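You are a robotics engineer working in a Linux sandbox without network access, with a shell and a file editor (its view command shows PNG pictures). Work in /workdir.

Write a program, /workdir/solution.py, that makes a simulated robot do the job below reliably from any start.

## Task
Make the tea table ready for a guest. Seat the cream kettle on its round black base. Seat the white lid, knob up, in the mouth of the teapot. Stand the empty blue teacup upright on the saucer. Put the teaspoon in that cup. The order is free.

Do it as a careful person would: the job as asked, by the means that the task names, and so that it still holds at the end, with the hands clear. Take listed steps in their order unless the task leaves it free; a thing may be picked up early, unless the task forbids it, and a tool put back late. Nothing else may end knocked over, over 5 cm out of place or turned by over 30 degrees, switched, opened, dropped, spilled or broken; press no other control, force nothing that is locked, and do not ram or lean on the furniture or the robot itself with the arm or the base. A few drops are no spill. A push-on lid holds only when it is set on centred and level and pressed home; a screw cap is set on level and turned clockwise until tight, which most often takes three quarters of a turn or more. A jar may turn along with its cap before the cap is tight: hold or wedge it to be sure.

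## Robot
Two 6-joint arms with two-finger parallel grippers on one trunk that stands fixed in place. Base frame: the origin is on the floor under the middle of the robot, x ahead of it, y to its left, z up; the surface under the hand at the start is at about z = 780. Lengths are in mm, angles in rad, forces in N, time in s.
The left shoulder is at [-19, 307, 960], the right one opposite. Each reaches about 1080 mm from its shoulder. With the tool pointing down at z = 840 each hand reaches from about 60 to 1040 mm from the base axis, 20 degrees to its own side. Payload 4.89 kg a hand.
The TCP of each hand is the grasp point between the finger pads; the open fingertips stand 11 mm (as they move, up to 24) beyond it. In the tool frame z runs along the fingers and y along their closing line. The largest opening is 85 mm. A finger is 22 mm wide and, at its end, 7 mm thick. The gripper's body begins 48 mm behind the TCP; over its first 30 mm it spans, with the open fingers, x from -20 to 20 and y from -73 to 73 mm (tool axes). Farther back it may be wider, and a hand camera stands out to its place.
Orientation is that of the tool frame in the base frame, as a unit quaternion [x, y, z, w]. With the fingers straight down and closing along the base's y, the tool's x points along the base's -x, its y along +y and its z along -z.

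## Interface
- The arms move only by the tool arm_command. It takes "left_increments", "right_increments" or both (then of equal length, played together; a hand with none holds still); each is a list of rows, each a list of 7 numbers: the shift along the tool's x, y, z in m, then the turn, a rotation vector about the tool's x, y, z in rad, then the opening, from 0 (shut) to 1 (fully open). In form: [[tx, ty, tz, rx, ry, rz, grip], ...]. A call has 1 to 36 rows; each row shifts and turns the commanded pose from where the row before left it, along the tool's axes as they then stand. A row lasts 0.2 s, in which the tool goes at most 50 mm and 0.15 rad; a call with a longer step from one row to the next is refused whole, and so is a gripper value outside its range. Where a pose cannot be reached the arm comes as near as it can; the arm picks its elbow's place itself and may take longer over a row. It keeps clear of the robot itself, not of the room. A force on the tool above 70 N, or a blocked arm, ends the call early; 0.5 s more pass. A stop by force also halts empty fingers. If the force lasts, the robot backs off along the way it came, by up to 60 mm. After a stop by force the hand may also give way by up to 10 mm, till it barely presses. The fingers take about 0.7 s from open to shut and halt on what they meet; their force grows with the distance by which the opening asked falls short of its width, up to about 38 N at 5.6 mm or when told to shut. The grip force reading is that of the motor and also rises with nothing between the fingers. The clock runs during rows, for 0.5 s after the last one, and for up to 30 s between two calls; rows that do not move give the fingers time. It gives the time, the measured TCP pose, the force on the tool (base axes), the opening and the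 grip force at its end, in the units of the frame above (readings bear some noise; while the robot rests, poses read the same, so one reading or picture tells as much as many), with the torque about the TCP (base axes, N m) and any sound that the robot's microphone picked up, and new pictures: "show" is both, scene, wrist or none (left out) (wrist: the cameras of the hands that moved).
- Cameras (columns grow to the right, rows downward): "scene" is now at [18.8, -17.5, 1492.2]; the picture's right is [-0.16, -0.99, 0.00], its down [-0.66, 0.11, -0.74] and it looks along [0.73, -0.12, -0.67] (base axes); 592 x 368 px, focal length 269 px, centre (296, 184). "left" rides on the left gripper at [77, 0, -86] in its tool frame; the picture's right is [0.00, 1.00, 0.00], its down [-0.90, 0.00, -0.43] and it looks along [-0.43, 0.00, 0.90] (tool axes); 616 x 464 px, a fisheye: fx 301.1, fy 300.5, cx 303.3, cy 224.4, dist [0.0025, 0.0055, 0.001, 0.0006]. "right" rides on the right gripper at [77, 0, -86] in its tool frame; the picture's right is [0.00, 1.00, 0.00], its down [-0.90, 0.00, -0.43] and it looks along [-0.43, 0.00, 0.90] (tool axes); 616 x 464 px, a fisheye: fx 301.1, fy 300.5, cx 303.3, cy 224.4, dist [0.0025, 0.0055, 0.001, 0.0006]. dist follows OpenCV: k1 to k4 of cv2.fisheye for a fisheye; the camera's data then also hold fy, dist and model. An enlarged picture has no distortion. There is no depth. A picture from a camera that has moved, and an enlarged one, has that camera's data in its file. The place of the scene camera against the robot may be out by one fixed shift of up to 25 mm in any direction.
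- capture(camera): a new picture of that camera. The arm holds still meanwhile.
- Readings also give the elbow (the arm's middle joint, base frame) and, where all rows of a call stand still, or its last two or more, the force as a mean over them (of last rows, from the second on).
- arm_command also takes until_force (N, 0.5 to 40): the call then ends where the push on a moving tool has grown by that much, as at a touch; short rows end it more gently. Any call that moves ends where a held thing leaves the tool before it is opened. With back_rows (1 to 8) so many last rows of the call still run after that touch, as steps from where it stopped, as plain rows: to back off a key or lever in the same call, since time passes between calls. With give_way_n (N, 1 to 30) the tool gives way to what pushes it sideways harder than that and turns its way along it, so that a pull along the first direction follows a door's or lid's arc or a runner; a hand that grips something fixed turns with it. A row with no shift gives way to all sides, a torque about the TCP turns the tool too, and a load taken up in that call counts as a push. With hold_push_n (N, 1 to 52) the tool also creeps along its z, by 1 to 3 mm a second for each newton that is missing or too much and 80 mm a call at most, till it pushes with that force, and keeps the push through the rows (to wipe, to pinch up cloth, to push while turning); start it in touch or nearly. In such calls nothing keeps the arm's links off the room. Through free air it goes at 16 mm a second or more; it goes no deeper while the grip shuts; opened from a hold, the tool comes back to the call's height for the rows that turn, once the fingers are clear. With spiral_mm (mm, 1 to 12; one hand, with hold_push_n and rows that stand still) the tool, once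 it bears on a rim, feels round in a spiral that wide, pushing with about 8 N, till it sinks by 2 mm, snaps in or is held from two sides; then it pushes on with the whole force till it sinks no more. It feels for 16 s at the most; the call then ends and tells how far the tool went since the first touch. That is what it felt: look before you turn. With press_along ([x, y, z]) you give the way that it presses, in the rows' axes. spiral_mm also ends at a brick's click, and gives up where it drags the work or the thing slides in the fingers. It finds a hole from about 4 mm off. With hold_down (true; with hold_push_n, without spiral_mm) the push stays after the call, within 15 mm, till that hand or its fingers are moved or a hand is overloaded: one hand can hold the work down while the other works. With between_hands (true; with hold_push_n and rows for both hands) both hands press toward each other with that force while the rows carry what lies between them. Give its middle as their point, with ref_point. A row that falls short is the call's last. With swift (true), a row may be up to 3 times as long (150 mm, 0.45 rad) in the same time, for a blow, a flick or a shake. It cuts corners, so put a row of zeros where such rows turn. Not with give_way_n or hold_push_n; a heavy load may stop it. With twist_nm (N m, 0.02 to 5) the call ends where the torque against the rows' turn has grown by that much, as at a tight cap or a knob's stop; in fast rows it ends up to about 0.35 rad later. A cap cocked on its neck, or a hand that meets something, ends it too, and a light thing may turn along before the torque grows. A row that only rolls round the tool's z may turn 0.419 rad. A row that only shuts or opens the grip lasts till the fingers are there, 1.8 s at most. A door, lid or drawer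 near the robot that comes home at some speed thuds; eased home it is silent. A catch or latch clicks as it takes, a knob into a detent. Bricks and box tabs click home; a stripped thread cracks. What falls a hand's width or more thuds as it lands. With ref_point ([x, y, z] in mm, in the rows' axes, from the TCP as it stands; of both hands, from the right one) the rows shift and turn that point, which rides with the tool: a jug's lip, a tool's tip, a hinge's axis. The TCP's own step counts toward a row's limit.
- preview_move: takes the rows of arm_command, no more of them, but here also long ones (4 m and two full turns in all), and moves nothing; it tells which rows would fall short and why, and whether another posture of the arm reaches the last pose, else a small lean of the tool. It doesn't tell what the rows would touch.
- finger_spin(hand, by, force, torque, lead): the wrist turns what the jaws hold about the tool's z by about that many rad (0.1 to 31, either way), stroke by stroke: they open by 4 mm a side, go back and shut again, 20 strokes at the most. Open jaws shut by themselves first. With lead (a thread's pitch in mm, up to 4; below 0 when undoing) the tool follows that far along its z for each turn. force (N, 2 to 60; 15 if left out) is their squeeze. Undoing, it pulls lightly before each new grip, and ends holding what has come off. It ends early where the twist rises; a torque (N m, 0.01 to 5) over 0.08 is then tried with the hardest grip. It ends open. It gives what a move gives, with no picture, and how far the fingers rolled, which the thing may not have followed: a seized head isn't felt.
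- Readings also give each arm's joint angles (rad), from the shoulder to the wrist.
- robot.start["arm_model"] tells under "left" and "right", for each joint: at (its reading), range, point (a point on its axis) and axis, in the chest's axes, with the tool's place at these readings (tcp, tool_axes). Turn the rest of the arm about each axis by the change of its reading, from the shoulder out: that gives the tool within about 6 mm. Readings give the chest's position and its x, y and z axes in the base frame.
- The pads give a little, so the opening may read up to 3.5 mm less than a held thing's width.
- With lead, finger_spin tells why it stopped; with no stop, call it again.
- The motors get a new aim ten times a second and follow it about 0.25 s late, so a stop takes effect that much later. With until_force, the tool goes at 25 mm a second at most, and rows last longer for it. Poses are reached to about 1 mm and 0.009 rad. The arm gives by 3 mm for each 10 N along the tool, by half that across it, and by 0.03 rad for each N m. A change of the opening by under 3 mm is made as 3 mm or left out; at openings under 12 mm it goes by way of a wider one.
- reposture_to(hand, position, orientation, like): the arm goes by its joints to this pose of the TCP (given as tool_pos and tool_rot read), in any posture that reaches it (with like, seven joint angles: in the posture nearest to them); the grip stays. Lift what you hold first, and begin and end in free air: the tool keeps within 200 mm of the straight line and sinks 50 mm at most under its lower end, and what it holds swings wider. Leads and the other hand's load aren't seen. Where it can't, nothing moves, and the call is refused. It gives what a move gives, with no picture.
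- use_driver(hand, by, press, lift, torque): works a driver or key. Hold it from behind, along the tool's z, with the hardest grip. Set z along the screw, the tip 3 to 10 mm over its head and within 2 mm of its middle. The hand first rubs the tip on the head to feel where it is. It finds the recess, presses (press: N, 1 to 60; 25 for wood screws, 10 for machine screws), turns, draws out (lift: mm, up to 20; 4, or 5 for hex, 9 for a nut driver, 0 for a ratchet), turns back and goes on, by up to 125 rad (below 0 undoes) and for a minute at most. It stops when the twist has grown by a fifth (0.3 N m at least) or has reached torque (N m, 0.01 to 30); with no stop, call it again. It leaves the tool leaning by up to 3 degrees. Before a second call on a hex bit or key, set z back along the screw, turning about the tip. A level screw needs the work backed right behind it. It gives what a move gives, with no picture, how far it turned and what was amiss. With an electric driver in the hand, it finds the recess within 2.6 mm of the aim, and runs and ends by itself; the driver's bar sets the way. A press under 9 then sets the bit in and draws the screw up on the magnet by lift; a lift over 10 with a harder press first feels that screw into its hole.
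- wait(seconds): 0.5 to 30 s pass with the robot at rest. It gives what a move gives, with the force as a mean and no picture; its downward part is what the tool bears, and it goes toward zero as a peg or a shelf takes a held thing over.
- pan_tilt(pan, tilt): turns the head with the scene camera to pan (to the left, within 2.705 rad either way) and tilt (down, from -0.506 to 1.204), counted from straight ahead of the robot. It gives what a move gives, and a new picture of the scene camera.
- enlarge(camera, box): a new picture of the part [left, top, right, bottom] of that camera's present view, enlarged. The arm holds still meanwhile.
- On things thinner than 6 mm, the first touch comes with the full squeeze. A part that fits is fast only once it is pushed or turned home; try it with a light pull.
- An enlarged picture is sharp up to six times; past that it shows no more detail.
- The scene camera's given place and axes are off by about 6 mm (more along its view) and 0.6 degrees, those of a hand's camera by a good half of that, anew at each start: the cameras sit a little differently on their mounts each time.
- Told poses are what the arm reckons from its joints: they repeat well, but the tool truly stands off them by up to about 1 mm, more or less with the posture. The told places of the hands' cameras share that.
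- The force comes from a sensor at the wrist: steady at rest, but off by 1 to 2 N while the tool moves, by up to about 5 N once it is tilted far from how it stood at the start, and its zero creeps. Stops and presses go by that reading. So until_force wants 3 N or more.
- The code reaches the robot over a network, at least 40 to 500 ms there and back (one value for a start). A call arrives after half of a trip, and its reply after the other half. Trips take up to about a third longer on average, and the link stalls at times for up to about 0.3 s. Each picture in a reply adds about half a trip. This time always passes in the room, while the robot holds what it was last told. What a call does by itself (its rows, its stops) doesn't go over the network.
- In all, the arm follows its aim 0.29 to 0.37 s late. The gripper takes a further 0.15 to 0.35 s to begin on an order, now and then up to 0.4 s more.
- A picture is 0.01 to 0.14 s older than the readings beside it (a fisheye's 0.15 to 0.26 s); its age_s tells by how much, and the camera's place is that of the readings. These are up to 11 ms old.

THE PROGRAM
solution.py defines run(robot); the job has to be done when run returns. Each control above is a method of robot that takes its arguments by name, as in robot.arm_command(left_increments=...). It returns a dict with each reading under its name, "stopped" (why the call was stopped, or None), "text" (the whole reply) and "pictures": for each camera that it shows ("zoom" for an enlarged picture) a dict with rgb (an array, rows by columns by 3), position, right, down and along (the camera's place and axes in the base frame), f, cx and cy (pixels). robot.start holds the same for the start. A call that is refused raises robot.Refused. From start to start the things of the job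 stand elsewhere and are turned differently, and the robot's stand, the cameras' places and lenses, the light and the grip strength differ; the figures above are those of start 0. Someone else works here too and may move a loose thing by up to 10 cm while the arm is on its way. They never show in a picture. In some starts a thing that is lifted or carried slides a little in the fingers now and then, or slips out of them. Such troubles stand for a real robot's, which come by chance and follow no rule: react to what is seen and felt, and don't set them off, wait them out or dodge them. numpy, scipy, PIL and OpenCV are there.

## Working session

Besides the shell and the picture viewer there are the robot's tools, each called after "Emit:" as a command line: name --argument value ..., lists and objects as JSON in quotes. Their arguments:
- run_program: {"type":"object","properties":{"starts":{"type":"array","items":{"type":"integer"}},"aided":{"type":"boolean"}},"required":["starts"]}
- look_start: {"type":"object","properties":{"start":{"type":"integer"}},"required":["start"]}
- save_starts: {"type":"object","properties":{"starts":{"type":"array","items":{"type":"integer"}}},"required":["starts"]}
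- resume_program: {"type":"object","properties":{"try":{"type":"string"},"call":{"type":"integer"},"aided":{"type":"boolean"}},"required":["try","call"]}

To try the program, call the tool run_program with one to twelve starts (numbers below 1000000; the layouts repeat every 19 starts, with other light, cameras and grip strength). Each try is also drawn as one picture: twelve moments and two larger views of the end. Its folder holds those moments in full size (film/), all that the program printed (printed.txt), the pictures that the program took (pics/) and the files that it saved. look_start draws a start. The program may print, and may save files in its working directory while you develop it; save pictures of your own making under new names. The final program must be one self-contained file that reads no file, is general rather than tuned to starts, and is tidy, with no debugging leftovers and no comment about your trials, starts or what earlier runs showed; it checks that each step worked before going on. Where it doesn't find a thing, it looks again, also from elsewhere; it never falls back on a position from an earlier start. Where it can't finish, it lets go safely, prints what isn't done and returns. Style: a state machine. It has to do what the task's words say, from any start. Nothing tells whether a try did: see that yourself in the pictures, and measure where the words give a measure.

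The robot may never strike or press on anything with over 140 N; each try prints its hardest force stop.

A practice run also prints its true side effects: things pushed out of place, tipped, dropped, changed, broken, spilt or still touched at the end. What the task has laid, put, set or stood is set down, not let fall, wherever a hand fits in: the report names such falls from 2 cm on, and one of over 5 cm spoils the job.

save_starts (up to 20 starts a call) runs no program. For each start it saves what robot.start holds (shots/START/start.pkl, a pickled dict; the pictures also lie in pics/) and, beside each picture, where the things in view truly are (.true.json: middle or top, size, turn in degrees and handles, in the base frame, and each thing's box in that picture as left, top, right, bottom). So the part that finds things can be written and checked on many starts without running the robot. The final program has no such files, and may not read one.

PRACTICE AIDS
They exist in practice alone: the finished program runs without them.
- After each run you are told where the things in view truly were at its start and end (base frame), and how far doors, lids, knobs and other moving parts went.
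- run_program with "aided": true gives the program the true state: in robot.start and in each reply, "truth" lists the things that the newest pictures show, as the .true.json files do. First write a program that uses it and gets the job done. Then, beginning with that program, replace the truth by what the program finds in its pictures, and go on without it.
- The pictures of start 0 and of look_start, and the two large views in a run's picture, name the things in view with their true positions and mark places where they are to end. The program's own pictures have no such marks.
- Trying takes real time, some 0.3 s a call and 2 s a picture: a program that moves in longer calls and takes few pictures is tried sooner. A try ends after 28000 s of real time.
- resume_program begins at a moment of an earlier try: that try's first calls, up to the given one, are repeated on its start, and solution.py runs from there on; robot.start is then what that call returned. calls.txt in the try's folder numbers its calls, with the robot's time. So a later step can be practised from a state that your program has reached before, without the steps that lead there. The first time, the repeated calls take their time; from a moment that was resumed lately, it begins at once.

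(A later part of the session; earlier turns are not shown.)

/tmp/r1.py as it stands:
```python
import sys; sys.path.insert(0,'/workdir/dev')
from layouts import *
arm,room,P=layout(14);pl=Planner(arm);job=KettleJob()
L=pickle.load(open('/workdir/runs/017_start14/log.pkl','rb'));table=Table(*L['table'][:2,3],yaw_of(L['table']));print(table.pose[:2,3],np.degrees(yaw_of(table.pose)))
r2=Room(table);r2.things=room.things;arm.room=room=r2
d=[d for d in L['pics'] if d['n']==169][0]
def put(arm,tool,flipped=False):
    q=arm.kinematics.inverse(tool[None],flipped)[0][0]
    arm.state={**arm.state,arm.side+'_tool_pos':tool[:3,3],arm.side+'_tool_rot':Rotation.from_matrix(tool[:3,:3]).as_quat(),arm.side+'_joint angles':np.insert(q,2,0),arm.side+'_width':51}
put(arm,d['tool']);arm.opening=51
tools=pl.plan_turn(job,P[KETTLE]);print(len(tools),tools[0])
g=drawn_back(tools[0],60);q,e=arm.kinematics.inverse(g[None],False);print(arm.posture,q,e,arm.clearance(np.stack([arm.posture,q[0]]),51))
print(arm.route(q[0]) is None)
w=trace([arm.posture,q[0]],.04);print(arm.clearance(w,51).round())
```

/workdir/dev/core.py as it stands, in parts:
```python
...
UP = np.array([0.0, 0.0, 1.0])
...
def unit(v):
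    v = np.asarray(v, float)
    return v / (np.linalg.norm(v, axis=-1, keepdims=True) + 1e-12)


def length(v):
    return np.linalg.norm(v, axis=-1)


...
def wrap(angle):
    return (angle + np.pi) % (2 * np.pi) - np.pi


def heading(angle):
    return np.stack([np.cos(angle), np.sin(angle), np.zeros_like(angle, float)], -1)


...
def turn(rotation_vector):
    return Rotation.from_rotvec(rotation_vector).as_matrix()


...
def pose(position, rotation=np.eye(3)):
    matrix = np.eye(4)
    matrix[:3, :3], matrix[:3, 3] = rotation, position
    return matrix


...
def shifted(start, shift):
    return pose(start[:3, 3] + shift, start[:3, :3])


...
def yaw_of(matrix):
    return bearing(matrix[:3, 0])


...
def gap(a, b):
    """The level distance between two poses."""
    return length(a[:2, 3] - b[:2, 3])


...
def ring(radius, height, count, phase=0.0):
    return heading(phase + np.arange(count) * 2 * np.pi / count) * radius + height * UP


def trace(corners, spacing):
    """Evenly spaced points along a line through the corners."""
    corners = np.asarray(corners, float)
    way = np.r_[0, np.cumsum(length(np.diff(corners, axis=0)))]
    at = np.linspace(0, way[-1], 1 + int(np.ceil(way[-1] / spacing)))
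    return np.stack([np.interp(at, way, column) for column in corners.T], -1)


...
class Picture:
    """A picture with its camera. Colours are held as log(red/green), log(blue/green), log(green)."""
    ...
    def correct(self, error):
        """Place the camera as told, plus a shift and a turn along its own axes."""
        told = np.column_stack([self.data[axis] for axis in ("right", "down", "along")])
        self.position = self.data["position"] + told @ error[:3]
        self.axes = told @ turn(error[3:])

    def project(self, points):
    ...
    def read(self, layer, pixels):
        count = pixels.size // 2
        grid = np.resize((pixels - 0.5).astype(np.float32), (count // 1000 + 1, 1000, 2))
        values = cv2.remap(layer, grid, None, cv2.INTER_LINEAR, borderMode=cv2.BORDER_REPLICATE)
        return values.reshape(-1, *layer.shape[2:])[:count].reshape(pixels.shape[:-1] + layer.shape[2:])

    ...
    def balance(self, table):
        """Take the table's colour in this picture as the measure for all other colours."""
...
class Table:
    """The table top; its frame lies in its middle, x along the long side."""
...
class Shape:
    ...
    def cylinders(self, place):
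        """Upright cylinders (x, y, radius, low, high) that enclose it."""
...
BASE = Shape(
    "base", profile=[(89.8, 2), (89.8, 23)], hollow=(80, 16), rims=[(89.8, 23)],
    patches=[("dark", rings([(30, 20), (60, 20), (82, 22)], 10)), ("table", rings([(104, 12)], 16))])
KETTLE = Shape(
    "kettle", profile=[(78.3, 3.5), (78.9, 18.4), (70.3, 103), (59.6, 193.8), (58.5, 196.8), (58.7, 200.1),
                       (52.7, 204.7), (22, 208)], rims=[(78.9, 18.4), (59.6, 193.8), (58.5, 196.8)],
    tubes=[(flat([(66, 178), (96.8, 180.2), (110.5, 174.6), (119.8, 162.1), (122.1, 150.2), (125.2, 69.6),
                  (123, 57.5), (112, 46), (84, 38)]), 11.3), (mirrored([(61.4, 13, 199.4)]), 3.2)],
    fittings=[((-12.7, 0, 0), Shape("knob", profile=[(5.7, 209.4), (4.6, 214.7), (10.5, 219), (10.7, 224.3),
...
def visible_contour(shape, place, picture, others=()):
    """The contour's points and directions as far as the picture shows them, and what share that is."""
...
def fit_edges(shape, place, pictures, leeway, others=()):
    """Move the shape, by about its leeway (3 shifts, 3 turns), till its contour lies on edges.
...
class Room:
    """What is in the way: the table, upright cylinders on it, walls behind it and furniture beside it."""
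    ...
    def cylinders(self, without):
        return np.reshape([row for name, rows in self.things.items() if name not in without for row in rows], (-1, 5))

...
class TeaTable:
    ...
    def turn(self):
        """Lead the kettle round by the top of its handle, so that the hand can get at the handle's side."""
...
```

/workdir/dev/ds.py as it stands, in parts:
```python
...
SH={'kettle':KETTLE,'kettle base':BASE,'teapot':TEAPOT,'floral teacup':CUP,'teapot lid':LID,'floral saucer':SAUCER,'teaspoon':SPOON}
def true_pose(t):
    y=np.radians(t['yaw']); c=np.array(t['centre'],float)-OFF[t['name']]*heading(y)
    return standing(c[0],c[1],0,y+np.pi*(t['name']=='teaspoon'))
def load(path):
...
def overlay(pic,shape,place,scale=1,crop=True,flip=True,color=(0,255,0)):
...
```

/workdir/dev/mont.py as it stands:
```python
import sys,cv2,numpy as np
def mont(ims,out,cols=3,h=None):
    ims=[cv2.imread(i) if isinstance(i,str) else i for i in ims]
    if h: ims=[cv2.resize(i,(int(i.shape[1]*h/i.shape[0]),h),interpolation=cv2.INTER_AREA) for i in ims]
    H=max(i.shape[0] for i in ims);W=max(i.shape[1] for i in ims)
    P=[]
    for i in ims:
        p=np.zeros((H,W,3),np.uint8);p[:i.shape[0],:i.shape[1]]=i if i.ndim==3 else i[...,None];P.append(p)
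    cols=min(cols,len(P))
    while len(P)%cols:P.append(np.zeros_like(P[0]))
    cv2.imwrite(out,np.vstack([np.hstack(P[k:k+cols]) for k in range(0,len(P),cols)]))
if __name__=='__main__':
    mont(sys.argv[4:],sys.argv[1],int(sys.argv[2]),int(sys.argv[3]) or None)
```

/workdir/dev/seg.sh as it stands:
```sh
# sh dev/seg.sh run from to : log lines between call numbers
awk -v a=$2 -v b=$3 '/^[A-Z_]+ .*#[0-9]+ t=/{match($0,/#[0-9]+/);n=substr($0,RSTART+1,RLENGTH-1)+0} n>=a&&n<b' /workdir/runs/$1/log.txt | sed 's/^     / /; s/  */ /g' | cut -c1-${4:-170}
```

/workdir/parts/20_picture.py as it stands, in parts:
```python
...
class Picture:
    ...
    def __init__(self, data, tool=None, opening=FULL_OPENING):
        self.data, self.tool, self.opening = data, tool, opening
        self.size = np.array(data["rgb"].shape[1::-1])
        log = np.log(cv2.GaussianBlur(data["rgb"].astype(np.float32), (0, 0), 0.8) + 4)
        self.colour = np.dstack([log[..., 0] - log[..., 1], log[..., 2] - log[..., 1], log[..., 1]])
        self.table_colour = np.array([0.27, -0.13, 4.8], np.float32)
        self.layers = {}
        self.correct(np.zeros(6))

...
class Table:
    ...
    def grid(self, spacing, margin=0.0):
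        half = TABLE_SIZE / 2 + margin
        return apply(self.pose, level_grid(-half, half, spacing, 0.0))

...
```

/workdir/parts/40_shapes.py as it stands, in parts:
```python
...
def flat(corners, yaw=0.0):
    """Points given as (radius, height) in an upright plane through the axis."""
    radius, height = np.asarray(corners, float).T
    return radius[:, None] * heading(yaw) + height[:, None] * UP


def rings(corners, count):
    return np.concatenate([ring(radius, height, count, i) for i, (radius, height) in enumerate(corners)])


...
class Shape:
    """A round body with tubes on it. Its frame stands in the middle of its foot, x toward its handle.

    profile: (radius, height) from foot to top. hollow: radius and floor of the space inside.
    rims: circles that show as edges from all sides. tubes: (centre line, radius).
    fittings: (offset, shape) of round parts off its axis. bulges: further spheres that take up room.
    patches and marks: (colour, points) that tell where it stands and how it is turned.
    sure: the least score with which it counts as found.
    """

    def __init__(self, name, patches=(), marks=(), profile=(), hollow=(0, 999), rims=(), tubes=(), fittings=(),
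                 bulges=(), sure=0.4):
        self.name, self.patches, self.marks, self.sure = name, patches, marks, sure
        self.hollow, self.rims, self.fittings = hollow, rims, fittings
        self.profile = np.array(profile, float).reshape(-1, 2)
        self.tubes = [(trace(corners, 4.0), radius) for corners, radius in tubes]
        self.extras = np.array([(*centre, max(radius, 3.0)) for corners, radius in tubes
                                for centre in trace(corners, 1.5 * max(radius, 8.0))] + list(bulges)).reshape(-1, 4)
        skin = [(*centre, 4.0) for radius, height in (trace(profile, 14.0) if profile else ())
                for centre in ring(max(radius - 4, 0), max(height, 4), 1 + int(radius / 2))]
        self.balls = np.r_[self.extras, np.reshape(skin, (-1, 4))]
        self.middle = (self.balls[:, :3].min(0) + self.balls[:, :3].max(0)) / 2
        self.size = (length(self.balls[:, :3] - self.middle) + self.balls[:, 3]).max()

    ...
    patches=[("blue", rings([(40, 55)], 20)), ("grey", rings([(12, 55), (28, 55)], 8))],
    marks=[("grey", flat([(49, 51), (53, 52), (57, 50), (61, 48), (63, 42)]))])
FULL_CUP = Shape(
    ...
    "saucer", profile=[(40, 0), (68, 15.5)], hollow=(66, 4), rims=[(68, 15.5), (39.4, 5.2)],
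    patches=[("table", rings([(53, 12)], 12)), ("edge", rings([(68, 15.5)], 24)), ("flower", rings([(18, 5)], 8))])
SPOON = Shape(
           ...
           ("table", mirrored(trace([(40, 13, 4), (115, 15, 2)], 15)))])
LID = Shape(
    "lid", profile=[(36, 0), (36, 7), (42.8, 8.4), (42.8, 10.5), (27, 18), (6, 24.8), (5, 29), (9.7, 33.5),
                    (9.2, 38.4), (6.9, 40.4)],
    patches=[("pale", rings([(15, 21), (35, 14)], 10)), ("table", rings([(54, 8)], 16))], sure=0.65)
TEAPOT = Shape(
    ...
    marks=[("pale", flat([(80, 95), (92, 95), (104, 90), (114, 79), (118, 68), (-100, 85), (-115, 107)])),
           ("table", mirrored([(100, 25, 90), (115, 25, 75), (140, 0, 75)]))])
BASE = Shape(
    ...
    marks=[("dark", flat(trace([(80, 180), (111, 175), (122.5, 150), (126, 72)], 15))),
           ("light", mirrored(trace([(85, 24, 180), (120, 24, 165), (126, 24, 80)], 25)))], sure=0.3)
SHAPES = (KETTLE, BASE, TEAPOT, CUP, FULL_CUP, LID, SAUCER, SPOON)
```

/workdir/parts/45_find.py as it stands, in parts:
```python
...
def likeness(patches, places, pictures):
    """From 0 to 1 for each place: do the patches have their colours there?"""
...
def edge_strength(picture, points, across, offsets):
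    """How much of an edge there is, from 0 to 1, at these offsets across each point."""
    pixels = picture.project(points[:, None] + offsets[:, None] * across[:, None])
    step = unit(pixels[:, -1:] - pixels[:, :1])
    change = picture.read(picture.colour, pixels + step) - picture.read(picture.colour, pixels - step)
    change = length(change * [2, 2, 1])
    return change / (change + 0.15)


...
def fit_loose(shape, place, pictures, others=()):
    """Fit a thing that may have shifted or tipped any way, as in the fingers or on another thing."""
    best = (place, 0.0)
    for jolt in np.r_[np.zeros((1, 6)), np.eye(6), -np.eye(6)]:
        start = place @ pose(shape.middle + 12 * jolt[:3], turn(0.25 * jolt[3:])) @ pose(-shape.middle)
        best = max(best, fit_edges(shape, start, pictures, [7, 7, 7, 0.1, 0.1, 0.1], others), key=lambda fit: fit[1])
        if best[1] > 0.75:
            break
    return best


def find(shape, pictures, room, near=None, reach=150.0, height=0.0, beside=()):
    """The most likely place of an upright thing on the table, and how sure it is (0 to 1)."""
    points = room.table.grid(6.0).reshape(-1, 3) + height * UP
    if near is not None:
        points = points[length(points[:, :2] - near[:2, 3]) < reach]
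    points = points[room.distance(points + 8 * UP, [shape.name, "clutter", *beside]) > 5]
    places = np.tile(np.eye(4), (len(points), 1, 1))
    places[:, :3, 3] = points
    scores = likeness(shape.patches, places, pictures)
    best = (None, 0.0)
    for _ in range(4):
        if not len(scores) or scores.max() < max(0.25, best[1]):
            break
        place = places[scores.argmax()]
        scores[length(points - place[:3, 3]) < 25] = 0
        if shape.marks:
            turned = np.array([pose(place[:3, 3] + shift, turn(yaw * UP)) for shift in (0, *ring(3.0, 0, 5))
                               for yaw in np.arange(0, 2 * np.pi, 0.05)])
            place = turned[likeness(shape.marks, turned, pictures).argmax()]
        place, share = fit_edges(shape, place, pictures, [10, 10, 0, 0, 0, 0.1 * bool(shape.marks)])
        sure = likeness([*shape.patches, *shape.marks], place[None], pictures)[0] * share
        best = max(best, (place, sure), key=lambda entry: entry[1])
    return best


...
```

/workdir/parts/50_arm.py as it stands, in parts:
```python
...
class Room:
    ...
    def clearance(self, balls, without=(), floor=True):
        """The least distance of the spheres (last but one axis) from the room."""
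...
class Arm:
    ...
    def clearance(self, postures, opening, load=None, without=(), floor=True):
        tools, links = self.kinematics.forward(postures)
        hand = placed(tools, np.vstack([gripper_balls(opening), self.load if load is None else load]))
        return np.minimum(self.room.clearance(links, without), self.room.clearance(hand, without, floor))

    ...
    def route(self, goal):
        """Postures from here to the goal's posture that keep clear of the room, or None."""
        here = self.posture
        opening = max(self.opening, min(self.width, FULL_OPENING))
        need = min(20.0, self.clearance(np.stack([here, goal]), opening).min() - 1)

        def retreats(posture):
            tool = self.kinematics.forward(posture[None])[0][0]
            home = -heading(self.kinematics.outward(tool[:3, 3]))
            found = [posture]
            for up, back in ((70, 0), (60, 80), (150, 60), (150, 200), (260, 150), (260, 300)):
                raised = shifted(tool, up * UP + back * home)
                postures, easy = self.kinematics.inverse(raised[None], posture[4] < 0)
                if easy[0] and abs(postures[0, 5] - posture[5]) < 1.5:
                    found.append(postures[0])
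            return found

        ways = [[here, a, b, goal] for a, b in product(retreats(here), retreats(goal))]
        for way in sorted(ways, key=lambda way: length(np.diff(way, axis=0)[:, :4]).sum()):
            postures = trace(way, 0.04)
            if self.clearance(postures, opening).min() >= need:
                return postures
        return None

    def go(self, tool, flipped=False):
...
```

```bash
cd /workdir && sh dev/seg.sh 017_start12 120 228 | grep -v "^CHOOSE\|^RECOVER" | cut -c1-150 | head -90
```

```text
LOOK kettle #120 t=178
 find base 0.94 [1016.8 -352.8] z0.0 yaw0 tilt0.0 TRUE [1018. -351.] z0 yaw117 tilt0
 fit base 0.96 [1016.8 -352.8] z0.0 yaw0 tilt0.0 d[-0. -0. 0.] TRUE [1018. -351.] z0 yaw117 tilt0
 fit base 0.94 [1016.9 -352.7] z0.0 yaw0 tilt0.0 d[-1.2 -0.3 0. ] TRUE [1018. -351.] z0 yaw117 tilt0
 fit spoon 1.00 [ 801.1 -274.4] z0.0 yaw48 tilt0.0 d[ 0.6 -0.6 0. ] TRUE [ 801.3 -272.1] z0 yaw47 tilt0
 find kettle 0.66 [ 880.2 -619.5] z0.0 yaw45 tilt0.0 TRUE [ 881.7 -618.3] z0 yaw45 tilt0
 fit kettle 0.82 [ 880.3 -619.5] z0.0 yaw45 tilt0.0 d[0.1 0. 0. ] TRUE [ 881.7 -618.3] z0 yaw45 tilt0
 fit kettle 0.78 [ 880.1 -619.5] z0.0 yaw-16 tilt0.0 d[0.1 0. 0. ] TRUE [ 881.7 -618.3] z0 yaw45 tilt0
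TURN kettle #126 t=188
 #127 opening 51: w 51.3 ff 0 F [ 0.1 0.2 -1.1]->[-0.1 0.3 -0.8] tool [ 756.4 -600.1 1269.9]
 fit kettle 0.89 [ 881.2 -619.1] z0.0 yaw45 tilt0.0 d[1. 0.4 0. ] TRUE [ 881.7 -618.3] z0 yaw45 tilt0
 #134 opening 0: w 25.2 ff 33 F [ 0.6 -0.3 -0.1]->[ 0.7 -0.4 0.6] tool [ 945.6 -549.9 1031.3]
 #139 opening 51: w 51.3 ff 0 F [-3.1 -1.4 -1.1]->[ 0.3 -0.9 0.3] tool [ 760.1 -462.1 1029.3]
LOOK kettle #140 t=237
 find base 0.94 [1016.8 -352.5] z0.0 yaw0 tilt0.0 TRUE [1018. -351.] z0 yaw117 tilt0
 fit base 0.94 [1016.8 -352.5] z0.0 yaw0 tilt0.0 d[-0. -0. 0.] TRUE [1018. -351.] z0 yaw117 tilt0
 fit base 0.96 [1016.8 -352.5] z0.0 yaw0 tilt0.0 d[-0. 0.2 0. ] TRUE [1018. -351.] z0 yaw117 tilt0
 fit spoon 1.00 [ 801.1 -274. ] z0.0 yaw48 tilt0.0 d[-0. 0.4 0. ] TRUE [ 801.3 -272.1] z0 yaw47 tilt0
 find kettle 0.67 [ 847.3 -492.5] z0.0 yaw159 tilt0.0 TRUE [ 848.2 -491.8] z0 yaw158 tilt0
 fit kettle 0.89 [ 847.3 -492.5] z0.0 yaw159 tilt0.0 d[-0. 0. 0.] TRUE [ 848.2 -491.8] z0 yaw158 tilt0
 fit kettle 0.89 [ 847.3 -492.5] z0.0 yaw159 tilt0.0 d[-1.8 -0.6 0. ] TRUE [ 848.2 -491.8] z0 yaw158 tilt0
 fit spoon 0.99 [ 800.8 -273.8] z0.0 yaw48 tilt0.0 d[-0.3 0.3 0. ] TRUE [ 801.3 -272.1] z0 yaw47 tilt0
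APPROACH kettle #146 t=244
 #147 opening 51: w 51.3 ff 0 F [ 0. -0.9 -0.6]->[ 0.2 -1. -0.3] tool [ 747.6 -467.8 1293.8]
 fit kettle 0.87 [ 850.6 -492.9] z0.0 yaw158 tilt0.0 d[ 3.3 -0.4 0. ] TRUE [ 848.2 -491.8] z0 yaw158 tilt0
GRASP kettle #152 t=258
 #156 opening 0: w 23.7 ff 30 F [-5.4 0.7 -1.9]->[-5.5 -2.5 0.1] tool [ 769.2 -460.4 995.1]
 loose kettle 0.91 [ 853.4 -493.6] z41.3 yaw158 tilt0.3 d[0.6 0.2 0.6] TRUE(nose down) [ 851.4 -492.5] z41 yaw158 tilt0.5
CARRY kettle #159 t=271
ALIGN kettle #160 t=282
 loose kettle 0.90 [1016. -351.4] z45.1 yaw165 tilt0.3 d[-1.5 0.7 0.4] TRUE(nose down) [1015.5 -351.9] z44 yaw165 tilt0.5
SET_DOWN kettle #163 t=284
 #166 stopped: stopped in row 13 (right hand): [[0.8, -1.7, -9.2]]
 loose kettle 0.91 [1017.6 -351.9] z17.5 yaw165 tilt0.1 d[0.7 0.2 0.2] TRUE(nose down) [1016.5 -351.9] z16 yaw165 tilt0.5
RELEASE kettle #168 t=291
 #169 opening 51: w 51.6 ff 0 F [-0.3 -1.7 -9.3]->[-0.2 -2.2 -2.5] tool [ 932.4 -330.6 1010.2]
CHECK kettle #170 t=299
 loose kettle 0.85 [1012.9 -353.4] z14.0 yaw165 tilt1.7 d[-4.7 -1.5 -3.4] TRUE [1016.4 -352.2] z16 yaw165 tilt0
 fit base 0.68 [1021. -351.7] z0.0 yaw0 tilt0.0 d[4.2 0.9 0. ] TRUE [1018. -351.] z0 yaw117 tilt0
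 loose kettle 0.81 [1013.4 -354. ] z14.7 yaw165 tilt1.3 d[ 0.4 -0.6 0.7] TRUE [1016.4 -352.2] z16 yaw165 tilt0
 fit base 0.70 [1028.4 -347.1] z0.0 yaw0 tilt0.0 d[7.4 4.5 0. ] TRUE [1018. -351.] z0 yaw117 tilt0
 loose kettle 0.79 [1014.5 -353.5] z15.0 yaw165 tilt0.7 d[1.1 0.5 0.3] TRUE [1016.4 -352.2] z16 yaw165 tilt0
 fit base 0.64 [1033.8 -348.1] z0.0 yaw0 tilt0.0 d[ 5.4 -1. 0. ] TRUE [1018. -351.] z0 yaw117 tilt0
check: the kettle does not sit as it should
LOOK kettle #181 t=318
 find base 0.12 [ 990.7 -316.6] z0.0 yaw0 tilt0.0 TRUE [1018. -351.] z0 yaw117 tilt0
 fit base 0.79 [1035.6 -350.9] z0.0 yaw0 tilt0.0 d[ 1.9 -2.8 0. ] TRUE [1018. -351.] z0 yaw117 tilt0
 find kettle 0.49 [1025.1 -350.4] z0.0 yaw166 tilt0.0 TRUE [1016.4 -352.2] z16 yaw165 tilt0
 loose kettle 0.83 [1012.1 -353.6] z12.2 yaw165 tilt2.3 d[-13. -3.2 12.2] TRUE [1016.4 -352.2] z16 yaw165 tilt0
 loose kettle 0.84 [1009.6 -353.6] z13.1 yaw165 tilt2.7 d[-4.9 -0.1 -1.9] TRUE [1016.4 -352.2] z16 yaw165 tilt0
 fit spoon 0.99 [ 801.5 -273. ] z0.0 yaw47 tilt0.0 d[0.7 0.8 0. ] TRUE [ 801.3 -272.1] z0 yaw47 tilt0
APPROACH kettle #187 t=326
 #188 opening 51: w 51.6 ff 0 F [ 0.7 0.3 -0.7]->[ 0.4 0.2 -0.7] tool [ 844.1 -350.1 1285.4]
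 loose kettle 0.84 [1012. -350.8] z16.6 yaw165 tilt2.6 d[2.5 2.9 3.5] TRUE [1016.4 -352.2] z16 yaw165 tilt0
GRASP kettle #193 t=339
 #197 opening 0: w 24.0 ff 33 F [ 0.4 -0.4 -3.4]->[ 0.3 -1.2 -3.8] tool [ 934.1 -329.7 1015.1]
 loose kettle 0.92 [1014.8 -351.4] z59.0 yaw165 tilt0.9 d[ 2.5 -1. 1. ] TRUE [1017.4 -352.2] z58 yaw165 tilt0
CARRY kettle #200 t=354
ALIGN kettle #201 t=356
 loose kettle 0.89 [1032.3 -350.8] z42.2 yaw164 tilt1.7 d[-3.4 -0.3 0.1] TRUE(nose down) [1034.7 -350.7] z40 yaw165 tilt1.1
SET_DOWN kettle #204 t=359
 #208 stopped: stopped in row 10 (right hand): [[1.2, -0.2, -9.4]]
 loose kettle 0.89 [1037. -349.5] z22.1 yaw165 tilt0.8 d[-1.3 1.9 0.6] TRUE(nose down) [1030.8 -349.4] z17 yaw165 tilt4.0
set_down: the kettle did not come down to its seat
 loose kettle 0.89 [1037.6 -350. ] z22.1 yaw164 tilt0.9 d[ 0.6 -0.5 0. ] TRUE(nose down) [1030.8 -349.4] z17 yaw165 tilt4.0
PARK kettle #212 t=368
 #218 stopped: stopped in row 9 (right hand): [[0.4, -1.5, -9.4]]
 #219 opening 51: w 51.6 ff 0 F [ 0.4 -1.5 -9.4]->[ 0.2 -1.5 -3.5] tool [ 673.9 -394.5 996.6]
LOOK spoon #220 t=398
 find cup 0.63 [ 484.9 -204.6] z0.0 yaw-51 tilt0.0 TRUE [ 486.4 -203.2] z5 yaw-52 tilt0
 loose cup 0.87 [ 488.2 -201.2] z5.1 yaw-53 tilt5.3 d[3.2 3.4 5.1] TRUE [ 486.4 -203.2] z5 yaw-52 tilt0
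 loose cup 0.89 [ 489.3 -200.5] z6.0 yaw-53 tilt6.9 d[1.9 1.5 0.3] TRUE [ 486.4 -203.2] z5 yaw-52 tilt0
 fit full cup 0.95 [502.3 -22.4] z0.0 yaw0 tilt0.0 d[ 0.2 -0.1 0. ] 
 fit saucer 0.74 [ 485.6 -204.1] z0.0 yaw0 tilt0.0 d[ 0.3 -0.4 0. ] TRUE [ 486. -202.] z0 yaw122 tilt0
 find spoon 0.95 [ 800.3 -274.5] z0.0 yaw47 tilt0.0 TRUE [ 801.3 -272.1] z0 yaw47 tilt0
 fit spoon 1.00 [ 800.5 -274.4] z0.0 yaw47 tilt0.0 d[0.1 0.1 0. ] TRUE [ 801.3 -272.1] z0 yaw47 tilt0
 fit spoon 1.00 [ 800.5 -274.4] z0.0 yaw47 tilt0.0 d[-1. -1.4 0. ] TRUE [ 801.3 -272.1] z0 yaw47 tilt0
 fit base 0.86 [1034.5 -353.4] z0.0 yaw0 tilt0.0 d[-1.1 -2.5 0. ] TRUE [1018. -351.] z0 yaw117 tilt0
```

```bash
cd /workdir && cat > /tmp/c6.py <<'E'
import sys; sys.path.insert(0,'/workdir/dev')
from ds import *
L=pickle.load(open('/workdir/runs/017_start12/log.pkl','rb'));table=Table(*L['table'][:2,3],yaw_of(L['table']))
def mk(d):
    pic=Picture(d['data'],d['tool'],d['opening']);pic.correct(L['err']);pic.balance(table);return pic
ims=[]
for n,name,a,b in L['fits']:
    if name=='base' and 220<n<229: ims.append(overlay(mk([d for d in L['pics'] if d['n']==n][0]),BASE,b,2))
    if name=='kettle' and n<23:
        for d in L['pics'][:7]:
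            pic=mk(d)
            if visible_contour(KETTLE,b,pic)[2]>.3: ims.append(overlay(pic,KETTLE,b,1.5))
mont(ims,'/tmp/v1.png',5,300)
# noise by brightness
for r in ('1','7','12','14'):
    L=pickle.load(open(f'/workdir/runs/017_start{r}/log.pkl','rb'));B=[];C=[]
    for d in L['pics'][5:25]:
        c=Picture(d['data']).colour;ch=length((c[:,2:]-c[:,:-2])*[2,2,1]);B.append(np.exp(c[:,1:-1,2]).ravel()-4);C.append(ch.ravel())
    B=np.concatenate(B);C=np.concatenate(C)
    print(r,[(lo,round(float(np.median(C[(B>lo)&(B<lo*1.5)])),3)) for lo in (10,15,23,35,52,80,120,180)])
E
python /tmp/c6.py
```

```text
1 [(10, 0.151), (15, 0.093), (23, 0.067), (35, 0.049), (52, 0.039), (80, 0.019), (120, 0.012), (180, 0.011)]
7 [(10, 0.188), (15, 0.13), (23, 0.087), (35, 0.072), (52, 0.05), (80, 0.022), (120, 0.018), (180, 0.015)]
12 [(10, 0.194), (15, 0.131), (23, 0.09), (35, 0.064), (52, 0.051), (80, 0.025), (120, 0.016), (180, 0.012)]
14 [(10, 0.11), (15, 0.087), (23, 0.05), (35, 0.036), (52, 0.04), (80, 0.016), (120, 0.009), (180, 0.007)]
```

View /tmp/v1.png

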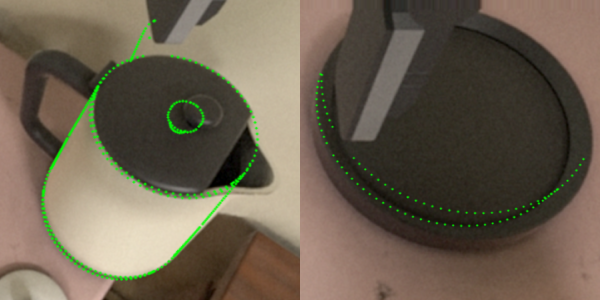

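```bash
cd /workdir && cat > dev/logged.py <<'E'
from ds import *
import glob
def logged(pattern,every=1):
    """(run, record, picture, true places of upright things) for logged pictures"""
    for f in sorted(glob.glob(f'/workdir/runs/{pattern}/log.pkl')):
        L=pickle.load(open(f,'rb'));table=Table(*L['table'][:2,3],yaw_of(L['table']))
        for d in L['pics'][::every]:
            P={}
            for t in d['truth'].values():
                if not t.get('tilt'): 
                    p=true_pose(t);p[2,3]=t['foot_top_z'][0];P[SH[t['name']]]=p
            pic=Picture(d['data'],d['tool'],d['opening']);pic.correct(L['err']);pic.balance(table);pic.table=table
            yield f.split('/')[-2],d,pic,P
E
cat > /tmp/e1.py <<'E'
import sys; sys.path.insert(0,'/workdir/dev')
from logged import *
import collections,core
OFFS=eval(sys.argv[1])
def mkes(off,c):
    def es(picture, points, across, offsets):
        if getattr(picture,'k',None)!=off:
            log=np.log(cv2.GaussianBlur(picture.data["rgb"].astype(np.float32),(0,0),0.8)+off)
            picture.sh=np.dstack([2*(log[...,0]-log[...,1]),2*(log[...,2]-log[...,1]),log[...,1]]);picture.k=off
        pixels = picture.project(points[:, None] + offsets[:, None] * across[:, None])
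        step = unit(pixels[:, -1:] - pixels[:, :1])
        change = length(picture.read(picture.sh, pixels + step) - picture.read(picture.sh, pixels - step))
        return change / (change + c)
    return es
R=collections.defaultdict(list);rng=np.random.default_rng(0)
for run,d,pic,P in logged('01[37]*',2):
    for sh,p in P.items():
        others=[(s,q) for s,q in P.items() if s is not sh]
        if visible_contour(sh,p,pic,others)[2]<.5 or length(p[:3,3]-pic.position)>480: continue
        if sh is BASE and KETTLE in P and gap(P[KETTLE],p)<100: continue
        tag=sh.name+('_up' if p[2,3]>842 else '')
        g=shifted(p,22*heading(rng.uniform(0,7)))
        for off,c in OFFS:
            core.edge_strength=mkes(off,c)
            a,sa=fit_edges(sh,p,[pic],[6,6,0,0,0,.04*bool(sh.marks)],others);b,sb=fit_edges(sh,g,[pic],[6,6,0,0,0,.04*bool(sh.marks)],others)
            R[tag,off].append([sa,sb if gap(b,p)>6 else np.nan,gap(a,p)])
for k,r in sorted(R.items()):
    r=np.array(r);print(k,len(r),'true',np.percentile(r[:,0],[0,10,50]),'false',np.nanpercentile(r[:,1],[50,90,100]),'err',np.percentile(r[:,2],[50,100]))
E
python /tmp/e1.py "[(4,.15),(80,.10)]" > /tmp/o1 2>&1 & python /tmp/e1.py "[(40,.12),(200,.06)]" > /tmp/o2 2>&1; wait; cat /tmp/o1 /tmp/o2 | sort -t, -k1,1 -k2,2n
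```

```text
('base', 4) 13 true [0.93 0.94 0.95] false [0.49 0.76 0.84] err [1.95 2.19]
('base', 40) 13 true [0.88 0.94 0.95] false [0.43 0.68 0.73] err [1.9  2.18]
('base', 80) 13 true [0.88 0.94 0.96] false [0.4  0.65 0.69] err [1.89 2.18]
('base', 200) 13 true [0.87 0.93 0.95] false [0.38 0.57 0.68] err [1.92 2.17]
('cup', 4) 16 true [0.81 0.84 0.92] false [0.45 0.67 0.78] err [0.9  2.84]
('cup', 40) 16 true [0.81 0.84 0.92] false [0.42 0.61 0.65] err [0.91 2.69]
('cup', 80) 16 true [0.83 0.85 0.93] false [0.38 0.61 0.65] err [0.91 2.63]
('cup', 200) 16 true [0.82 0.86 0.92] false [0.34 0.58 0.58] err [0.96 2.56]
('cup_up', 4) 20 true [0.81 0.82 0.88] false [0.43 0.51 0.63] err [1.05 1.92]
('cup_up', 40) 20 true [0.79 0.83 0.88] false [0.38 0.48 0.58] err [1.03 1.92]
('cup_up', 80) 20 true [0.77 0.82 0.87] false [0.34 0.44 0.51] err [1.03 1.94]
('cup_up', 200) 20 true [0.77 0.83 0.88] false [0.36 0.43 0.45] err [1.   1.93]
('kettle', 4) 3 true [0.65 0.7  0.87] false [0.43 0.49 0.51] err [2.6  2.93]
('kettle', 40) 3 true [0.64 0.68 0.83] false [0.38 0.4  0.41] err [1.99 2.29]
('kettle', 80) 3 true [0.63 0.66 0.78] false [0.4  0.42 0.43] err [1.86 1.96]
('kettle', 200) 3 true [0.64 0.66 0.76] false [0.36 0.38 0.39] err [0.84 2.12]
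('kettle_up', 4) 2 true [0.71 0.73 0.81] false [0.5  0.61 0.63] err [1.54 2.33]
('kettle_up', 40) 2 true [0.7  0.72 0.79] false [0.44 0.51 0.52] err [1.47 2.2 ]
('kettle_up', 80) 2 true [0.71 0.72 0.78] false [0.39 0.4  0.4 ] err [1.5  2.18]
('kettle_up', 200) 2 true [0.7  0.71 0.77] false [0.37 0.38 0.39] err [1.49 2.12]
('lid', 4) 20 true [0.91 0.94 0.97] false [0.2  0.28 0.32] err [1.   1.91]
('lid', 40) 20 true [0.91 0.94 0.96] false [0.19 0.26 0.29] err [0.97 1.92]
('lid', 80) 20 true [0.92 0.94 0.96] false [0.17 0.24 0.27] err [0.96 1.9 ]
('lid', 200) 20 true [0.92 0.94 0.96] false [0.19 0.26 0.26] err [0.96 1.91]
('lid_up', 4) 62 true [0.55 0.61 0.73] false [0.2  0.32 0.44] err [1.4 2.8]
('lid_up', 40) 62 true [0.57 0.61 0.73] false [0.19 0.28 0.42] err [1.42 2.75]
('lid_up', 80) 62 true [0.54 0.61 0.73] false [0.18 0.27 0.43] err [1.39 2.8 ]
('lid_up', 200) 62 true [0.54 0.64 0.77] false [0.17 0.28 0.39] err [1.35 2.76]
('saucer', 4) 34 true [0.67 0.69 0.81] false [0.32 0.47 0.54] err [0.82 3.05]
('saucer', 40) 34 true [0.66 0.68 0.8 ] false [0.3  0.43 0.53] err [0.85 6.78]
('saucer', 80) 34 true [0.61 0.66 0.8 ] false [0.3  0.39 0.54] err [0.87 6.7 ]
('saucer', 200) 34 true [0.62 0.64 0.8 ] false [0.3  0.4  0.57] err [0.87 6.84]
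('spoon', 4) 33 true [0.88 0.92 0.97] false [0.63 0.76 0.89] err [0.98 2.51]
('spoon', 40) 33 true [0.87 0.95 0.98] false [0.63 0.77 0.9 ] err [0.99 2.51]
('spoon', 80) 33 true [0.88 0.96 0.97] false [0.62 0.77 0.9 ] err [1.03 2.47]
('spoon', 200) 33 true [0.87 0.94 0.97] false [0.62 0.78 0.9 ] err [0.93 2.36]
('spoon_up', 4) 1 true [0.83 0.83 0.83] false [0.4 0.4 0.4] err [0.49 0.49]
('spoon_up', 40) 1 true [0.81 0.81 0.81] false [0.2 0.2 0.2] err [0.7 0.7]
('spoon_up', 80) 1 true [0.81 0.81 0.81] false [0.18 0.18 0.18] err [0.82 0.82]
('spoon_up', 200) 1 true [0.85 0.85 0.85] false [0.18 0.18 0.18] err [0.89 0.89]
('teapot', 4) 50 true [0.49 0.69 0.76] false [0.28 0.4  0.55] err [1.28 1.83]
('teapot', 40) 50 true [0.5  0.69 0.77] false [0.26 0.35 0.44] err [1.27 1.79]
('teapot', 80) 50 true [0.5  0.69 0.78] false [0.24 0.31 0.39] err [1.28 1.79]
('teapot', 200) 50 true [0.52 0.71 0.78] false [0.25 0.31 0.36] err [1.29 1.79]
```

```bash
cd /workdir && python - <<'E'
def edit(p,*pairs):
    s=open(p).read()
    for a,b in pairs:
        assert s.count(a)==1,(p,a,s.count(a))
        s=s.replace(a,b)
    open(p,'w').write(s)
edit('parts/20_picture.py',
('''        log = np.log(cv2.GaussianBlur(data["rgb"].astype(np.float32), (0, 0), 0.8) + 4)
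''','''        self.smooth = cv2.GaussianBlur(data["rgb"].astype(np.float32), (0, 0), 0.8)
        log = np.log(self.smooth + 4)
'''))
edit('parts/45_find.py',
('''    change = picture.read(picture.colour, pixels + step) - picture.read(picture.colour, pixels - step)
    change = length(change * [2, 2, 1])
    return change / (change + 0.15)
''','''    change = picture.read(picture.smooth, pixels + step) - picture.read(picture.smooth, pixels - step)
    change = length(change @ [[2, 0, 0], [-2, -2, 1], [0, 2, 0]])
    return change / (change + 19)
'''),
('if best[1] > 0.75:','if best[1] > 0.85:'),
('''        place = places[scores.argmax()]
        scores[length(points - place[:3, 3]) < 25] = 0
        if shape.marks:
            turned = np.array([pose(place[:3, 3] + shift, turn(yaw * UP)) for shift in (0, *ring(3.0, 0, 5))
                               for yaw in np.arange(0, 2 * np.pi, 0.05)])
            place = turned[likeness(shape.marks, turned, pictures).argmax()]
        place, share = fit_edges(shape, place, pictures, [10, 10, 0, 0, 0, 0.1 * bool(shape.marks)])
        sure = likeness([*shape.patches, *shape.marks], place[None], pictures)[0] * share
        best = max(best, (place, sure), key=lambda entry: entry[1])
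    return best
''','''        place = places[scores.argmax()]
        scores[length(points - place[:3, 3]) < 25] = 0
        for guess in likely_turns(shape, place, pictures):
            place, share = fit_edges(shape, guess, pictures, [10, 10, 0, 0, 0, 0.1 * bool(shape.marks)])
            sure = likeness([*shape.patches, *shape.marks], place[None], pictures)[0] * share
            best = max(best, (place, sure), key=lambda entry: entry[1])
    return best
'''),
('''def find(shape, pictures, room, near=None, reach=150.0, height=0.0, beside=()):
    """The most likely place of an upright thing on the table, and how sure it is (0 to 1)."""
    points = room.table.grid(6.0).reshape(-1, 3) + height * UP
    if near is not None:
        points = points[length(points[:, :2] - near[:2, 3]) < reach]
''','''def likely_turns(shape, place, pictures):
    """The few ways in which a thing at about this place may be turned."""
    if not shape.marks:
        return [place]
    turned = np.array([pose(place[:3, 3] + shift, turn(yaw * UP)) for shift in (0, *ring(3.0, 0, 5))
                       for yaw in np.arange(0, 2 * np.pi, 0.05)])
    scores, found = likeness(shape.marks, turned, pictures), []
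    least = 0.6 * scores.max()
    while len(found) < 3 and scores.max() >= least:
        found.append(turned[scores.argmax()])
        scores[turned[:, :3, 0] @ found[-1][:3, 0] > np.cos(0.25)] = -1
    return found


def find(shape, pictures, room, near=None, beside=()):
    """The most likely place of an upright thing on the table, and how sure it is (0 to 1)."""
    points = room.table.grid(6.0).reshape(-1, 3)
    if near is not None:
        points = points[length(points[:, :2] - near[:2, 3]) < 150]
'''))
edit('parts/40_shapes.py',
('''    sure: the least score with which it counts as found.
''','''    sure: the least score with which it counts as found. match: the least share of its contour on edges.
'''),
('''bulges=(), sure=0.4):
        self.name, self.patches, self.marks, self.sure = name, patches, marks, sure
''','''bulges=(), sure=0.4, match=0.6):
        self.name, self.patches, self.marks, self.sure, self.match = name, patches, marks, sure, match
'''),
('''    marks=[("grey", flat([(49, 51), (53, 52), (57, 50), (61, 48), (63, 42)]))])''','''    marks=[(colour, flat([(49, 51), (53, 52), (57, 50), (61, 48), (63, 42)])) for colour in ("grey", "blue")])'''),
('''LID = Shape(
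    "lid", profile=[(36, 0), (36, 7), (42.8, 8.4), (42.8, 10.5), (27, 18), (6, 24.8), (5, 29), (9.7, 33.5),
                    (9.2, 38.4), (6.9, 40.4)],
''','''LID_KNOB = [(6, 24.8), (5, 29), (9.7, 33.5), (9.2, 38.4), (6.9, 40.4)]
LID = Shape(  # Its knob counts twice, as its edge hardly shows against the teapot.
    "lid", profile=[(36, 0), (36, 7), (42.8, 8.4), (42.8, 10.5), (27, 18), *LID_KNOB],
    fittings=[((0, 0, 0), Shape("knob", profile=LID_KNOB))],
'''),
('sure=0.65)','sure=0.6, match=0.48)'),
('(140, 0, 75)]))])','(140, 0, 75)]))], match=0.5)'),
('("flower", rings([(18, 5)], 8))])','("flower", rings([(18, 5)], 8))],\n    match=0.55)'),
('sure=0.3)','sure=0.3, match=0.55)'))
edit('parts/50_arm.py',
('''        need = min(20.0, self.clearance(np.stack([here, goal]), opening).min() - 1)
''','''        at_ends = self.clearance(np.stack([here, goal]), opening).min()
'''),
('''((70, 0), (60, 80), (150, 60), (150, 200), (260, 150), (260, 300))''','''((70, 0), (0, 90), (60, 80), (20, 200), (150, 60), (150, 200), (260, 150), (260, 300))'''),
('''        for way in sorted(ways, key=lambda way: length(np.diff(way, axis=0)[:, :4]).sum()):
            postures = trace(way, 0.04)
            if self.clearance(postures, opening).min() >= need:
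                return postures
        return None
''','''        best = (min(at_ends - 1, 8.0), None)
        for way in sorted(ways, key=lambda way: length(np.diff(way, axis=0)[:, :4]).sum()):
            postures = trace(way, 0.04)
            best = max(best, (self.clearance(postures, opening).min(), postures), key=lambda entry: entry[0])
            if best[1] is not None and best[0] >= min(at_ends - 1, 20.0):
                break
        return best[1]
'''))
E
sh dev/build.sh; python /tmp/r1.py | tail -2; cat dev/t_find.py; ls /workdir/runs/*/*.pkl /tmp/*.pkl 2>/dev/null | head -30
```

```text
False
[ 55.  49.  42.  34.  27.  19.  12.  14.  18.  12.  14.   8.   2.   2.  -1.  -7. -12. -12. -15. -19. -24. -28. -25. -16.  -6.   4.  13.  18.]
from ds import *
import time
def err(sh,p,t):
    if p is None: return 'NONE'
    return f'{(p-t)[:2,3]} yaw {np.degrees(wrap(yaw_of(p)-yaw_of(t)))*bool(sh.marks):.1f}'
for q in sys.argv[1:]:
    d=load(f'/workdir/runs/{q}/data.pkl');print(q)
    room=Room(d['T'])
    for n,sh in SH.items():
        t0=time.time();p,s=find(sh,d['S'],room);t1=time.time()
        o=f'  {sh.name:7s} {s:.2f} {err(sh,p,d["P"][n]):28s} {t1-t0:.1f}s'
        if p is not None:
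            room.things[sh.name]=sh.cylinders(p)
            if n in d['C']:
                p2,s2=find(sh,[d['C'][n]],room,near=p);o+=f' | close {s2:.2f} {err(sh,p2,d["P"][n]):28s} {time.time()-t1:.1f}s'
        print(o)
    p,s=find(FULL_CUP,d['S'],room);print('  full',s,p is not None and p[:2,3]);room.things['full']=FULL_CUP.cylinders(p)
    print(np.array(find_clutter(d['S'],room)).round(),[t['centre'] for n,t in d['truth'].items() if n=='milk jug'])
/workdir/runs/003_start1/log.pkl
/workdir/runs/003_start1/x.pkl
/workdir/runs/008_start11/log.pkl
/workdir/runs/010_start2/data.pkl
/workdir/runs/010_start7/data.pkl
/workdir/runs/011_start3/data.pkl
/workdir/runs/013_start3/log.pkl
/workdir/runs/014_start1/log.pkl
/workdir/runs/014_start9/log.pkl
/workdir/runs/017_start1/log.pkl
/workdir/runs/017_start12/log.pkl
/workdir/runs/017_start14/log.pkl
/workdir/runs/017_start7/log.pkl
```

```bash
cd /workdir && cat > dev/t_survey.py <<'E'
from logged import *
import itertools,time
def sets(pattern):
    for f in sorted(glob.glob(f'/workdir/runs/{pattern}/data.pkl')):
        d=load(f);yield f.split('/')[-2],d['S'],d['T'],{SH[n]:p for n,p in d['P'].items()}
    for f in sorted(glob.glob(f'/workdir/runs/{pattern}/log.pkl')):
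        run=f.split('/')[-2]
        if run<'013': continue
        X=list(itertools.islice(logged(run),7));P={}
        for x in X: P.update(x[3])
        yield run,[x[2] for x in X],X[0][2].table,P
if __name__=='__main__':
  for run,S,T,P in sets(sys.argv[1]):
    room=Room(T);o=run[2:];t0=time.time()
    for sh in SHAPES:
        p,s=find(sh,S,room)
        o+=f' |{sh.name[:4]} {s:.2f}'
        if p is not None and s>=sh.sure:
            room.things[sh.name]=sh.cylinders(p)
            if sh in P: o+=f' {gap(p,P[sh]):.0f}'+(f' {np.degrees(wrap(yaw_of(p)-yaw_of(P[sh]))):.0f}d' if sh.marks else '')
        else: o+=' MISS'
    print(o,f'{time.time()-t0:.0f}s')
E
python dev/t_survey.py '01*'
```

```text
0_start2 |kett 0.62 0 -0d |base 0.90 1 |teap 0.72 1 0d |cup 0.88 1 1d |full 0.61 |lid 0.95 0 |sauc 0.79 1 |spoo 0.93 0 1d 4s
0_start7 |kett 0.50 2 166d |base 0.59 2 |teap 0.74 2 0d |cup 0.91 2 0d |full 0.71 |lid 0.91 2 |sauc 0.66 1 |spoo 0.90 1 1d 4s
1_start3 |kett 0.56 0 -0d |base 0.79 1 |teap 0.70 0 -0d |cup 0.92 0 -1d |full 0.67 |lid 0.95 0 |sauc 0.73 1 |spoo 0.96 0 -0d 4s
3_start3 |kett 0.60 1 -0d |base 0.80 1 |teap 0.70 0 -0d |cup 0.92 0 -1d |full 0.66 |lid 0.93 0 |sauc 0.75 1 |spoo 0.96 0 -0d 4s
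4_start1 |kett 0.48 1 -0d |base 0.93 1 |teap 0.70 1 1d |cup 0.83 1 1d |full 0.68 |lid 0.93 1 |sauc 0.74 1 |spoo 0.88 1 0d 4s
4_start9 |kett 0.63 1 0d |base 0.84 1 |teap 0.51 0 161d |cup 0.81 1 0d |full 0.72 |lid 0.94 0 |sauc 0.62 1 |spoo 0.90 1 0d 6s
7_start1 |kett 0.49 1 -0d |base 0.94 1 |teap 0.70 1 1d |cup 0.84 1 1d |full 0.68 |lid 0.94 1 |sauc 0.74 1 |spoo 0.88 1 0d 4s
7_start12 |kett 0.52 2 -0d |base 0.93 1 |teap 0.60 1 -1d |cup 0.84 2 -1d |full 0.56 |lid 0.87 1 |sauc 0.70 1 |spoo 0.93 2 0d 6s
7_start14 |kett 0.69 1 0d |base 0.86 2 |teap 0.66 1 0d |cup 0.82 2 1d |full 0.60 |lid 0.96 1 |sauc 0.66 1 |spoo 0.95 0 1d 5s
7_start7 |kett 0.56 1 -1d |base 0.61 1 |teap 0.77 1 0d |cup 0.89 1 0d |full 0.71 |lid 0.91 1 |sauc 0.69 1 |spoo 0.90 1 1d 4s
```

```bash
cd /workdir && cat > /tmp/c7.py <<'E'
import sys; sys.path.insert(0,'/workdir/dev')
from t_survey import *
ims=[]
for pat,sh in (('010_start7',KETTLE),('014_start9',TEAPOT)):
  for run,S,T,P in sets(pat):
    p,s=find(sh,S,Room(T))
    for q in (p,P[sh]):
        a,sa=fit_edges(sh,q,S,[6,6,0,0,0,.04]);print(run,round(sa,2),[round(likeness([m],a[None],S)[0],2) for m in (*sh.patches,*sh.marks)],[round(visible_contour(sh,a,x)[2],2) for x in S])
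    for pic in S:
        if visible_contour(sh,p,pic)[2]>.3: ims.append(overlay(pic,sh,p,1.5))
mont(ims,'/tmp/v1.png',5,280)
E
python /tmp/c7.py
```

```text
010_start7 0.69 [np.float64(0.99), np.float64(0.67), np.float64(0.73), np.float64(0.51)] [np.float64(0.0), np.float64(0.0), np.float64(0.0), np.float64(0.23), np.float64(0.45), np.float64(0.92)]
010_start7 0.77 [np.float64(0.96), np.float64(0.67), np.float64(0.94), np.float64(0.57)] [np.float64(0.0), np.float64(0.0), np.float64(0.0), np.float64(0.21), np.float64(0.37), np.float64(0.93)]
014_start9 0.72 [np.float64(1.0), np.float64(0.71), np.float64(0.6), np.float64(0.68), np.float64(0.62)] [np.float64(0.05), np.float64(0.92), np.float64(0.91), np.float64(1.0), np.float64(1.0), np.float64(0.68), np.float64(0.32)]
014_start9 0.83 [np.float64(1.0), np.float64(0.71), np.float64(0.62), np.float64(1.0), np.float64(0.14)] [np.float64(0.16), np.float64(0.94), np.float64(0.88), np.float64(1.0), np.float64(1.0), np.float64(0.6), np.float64(0.24)]
```

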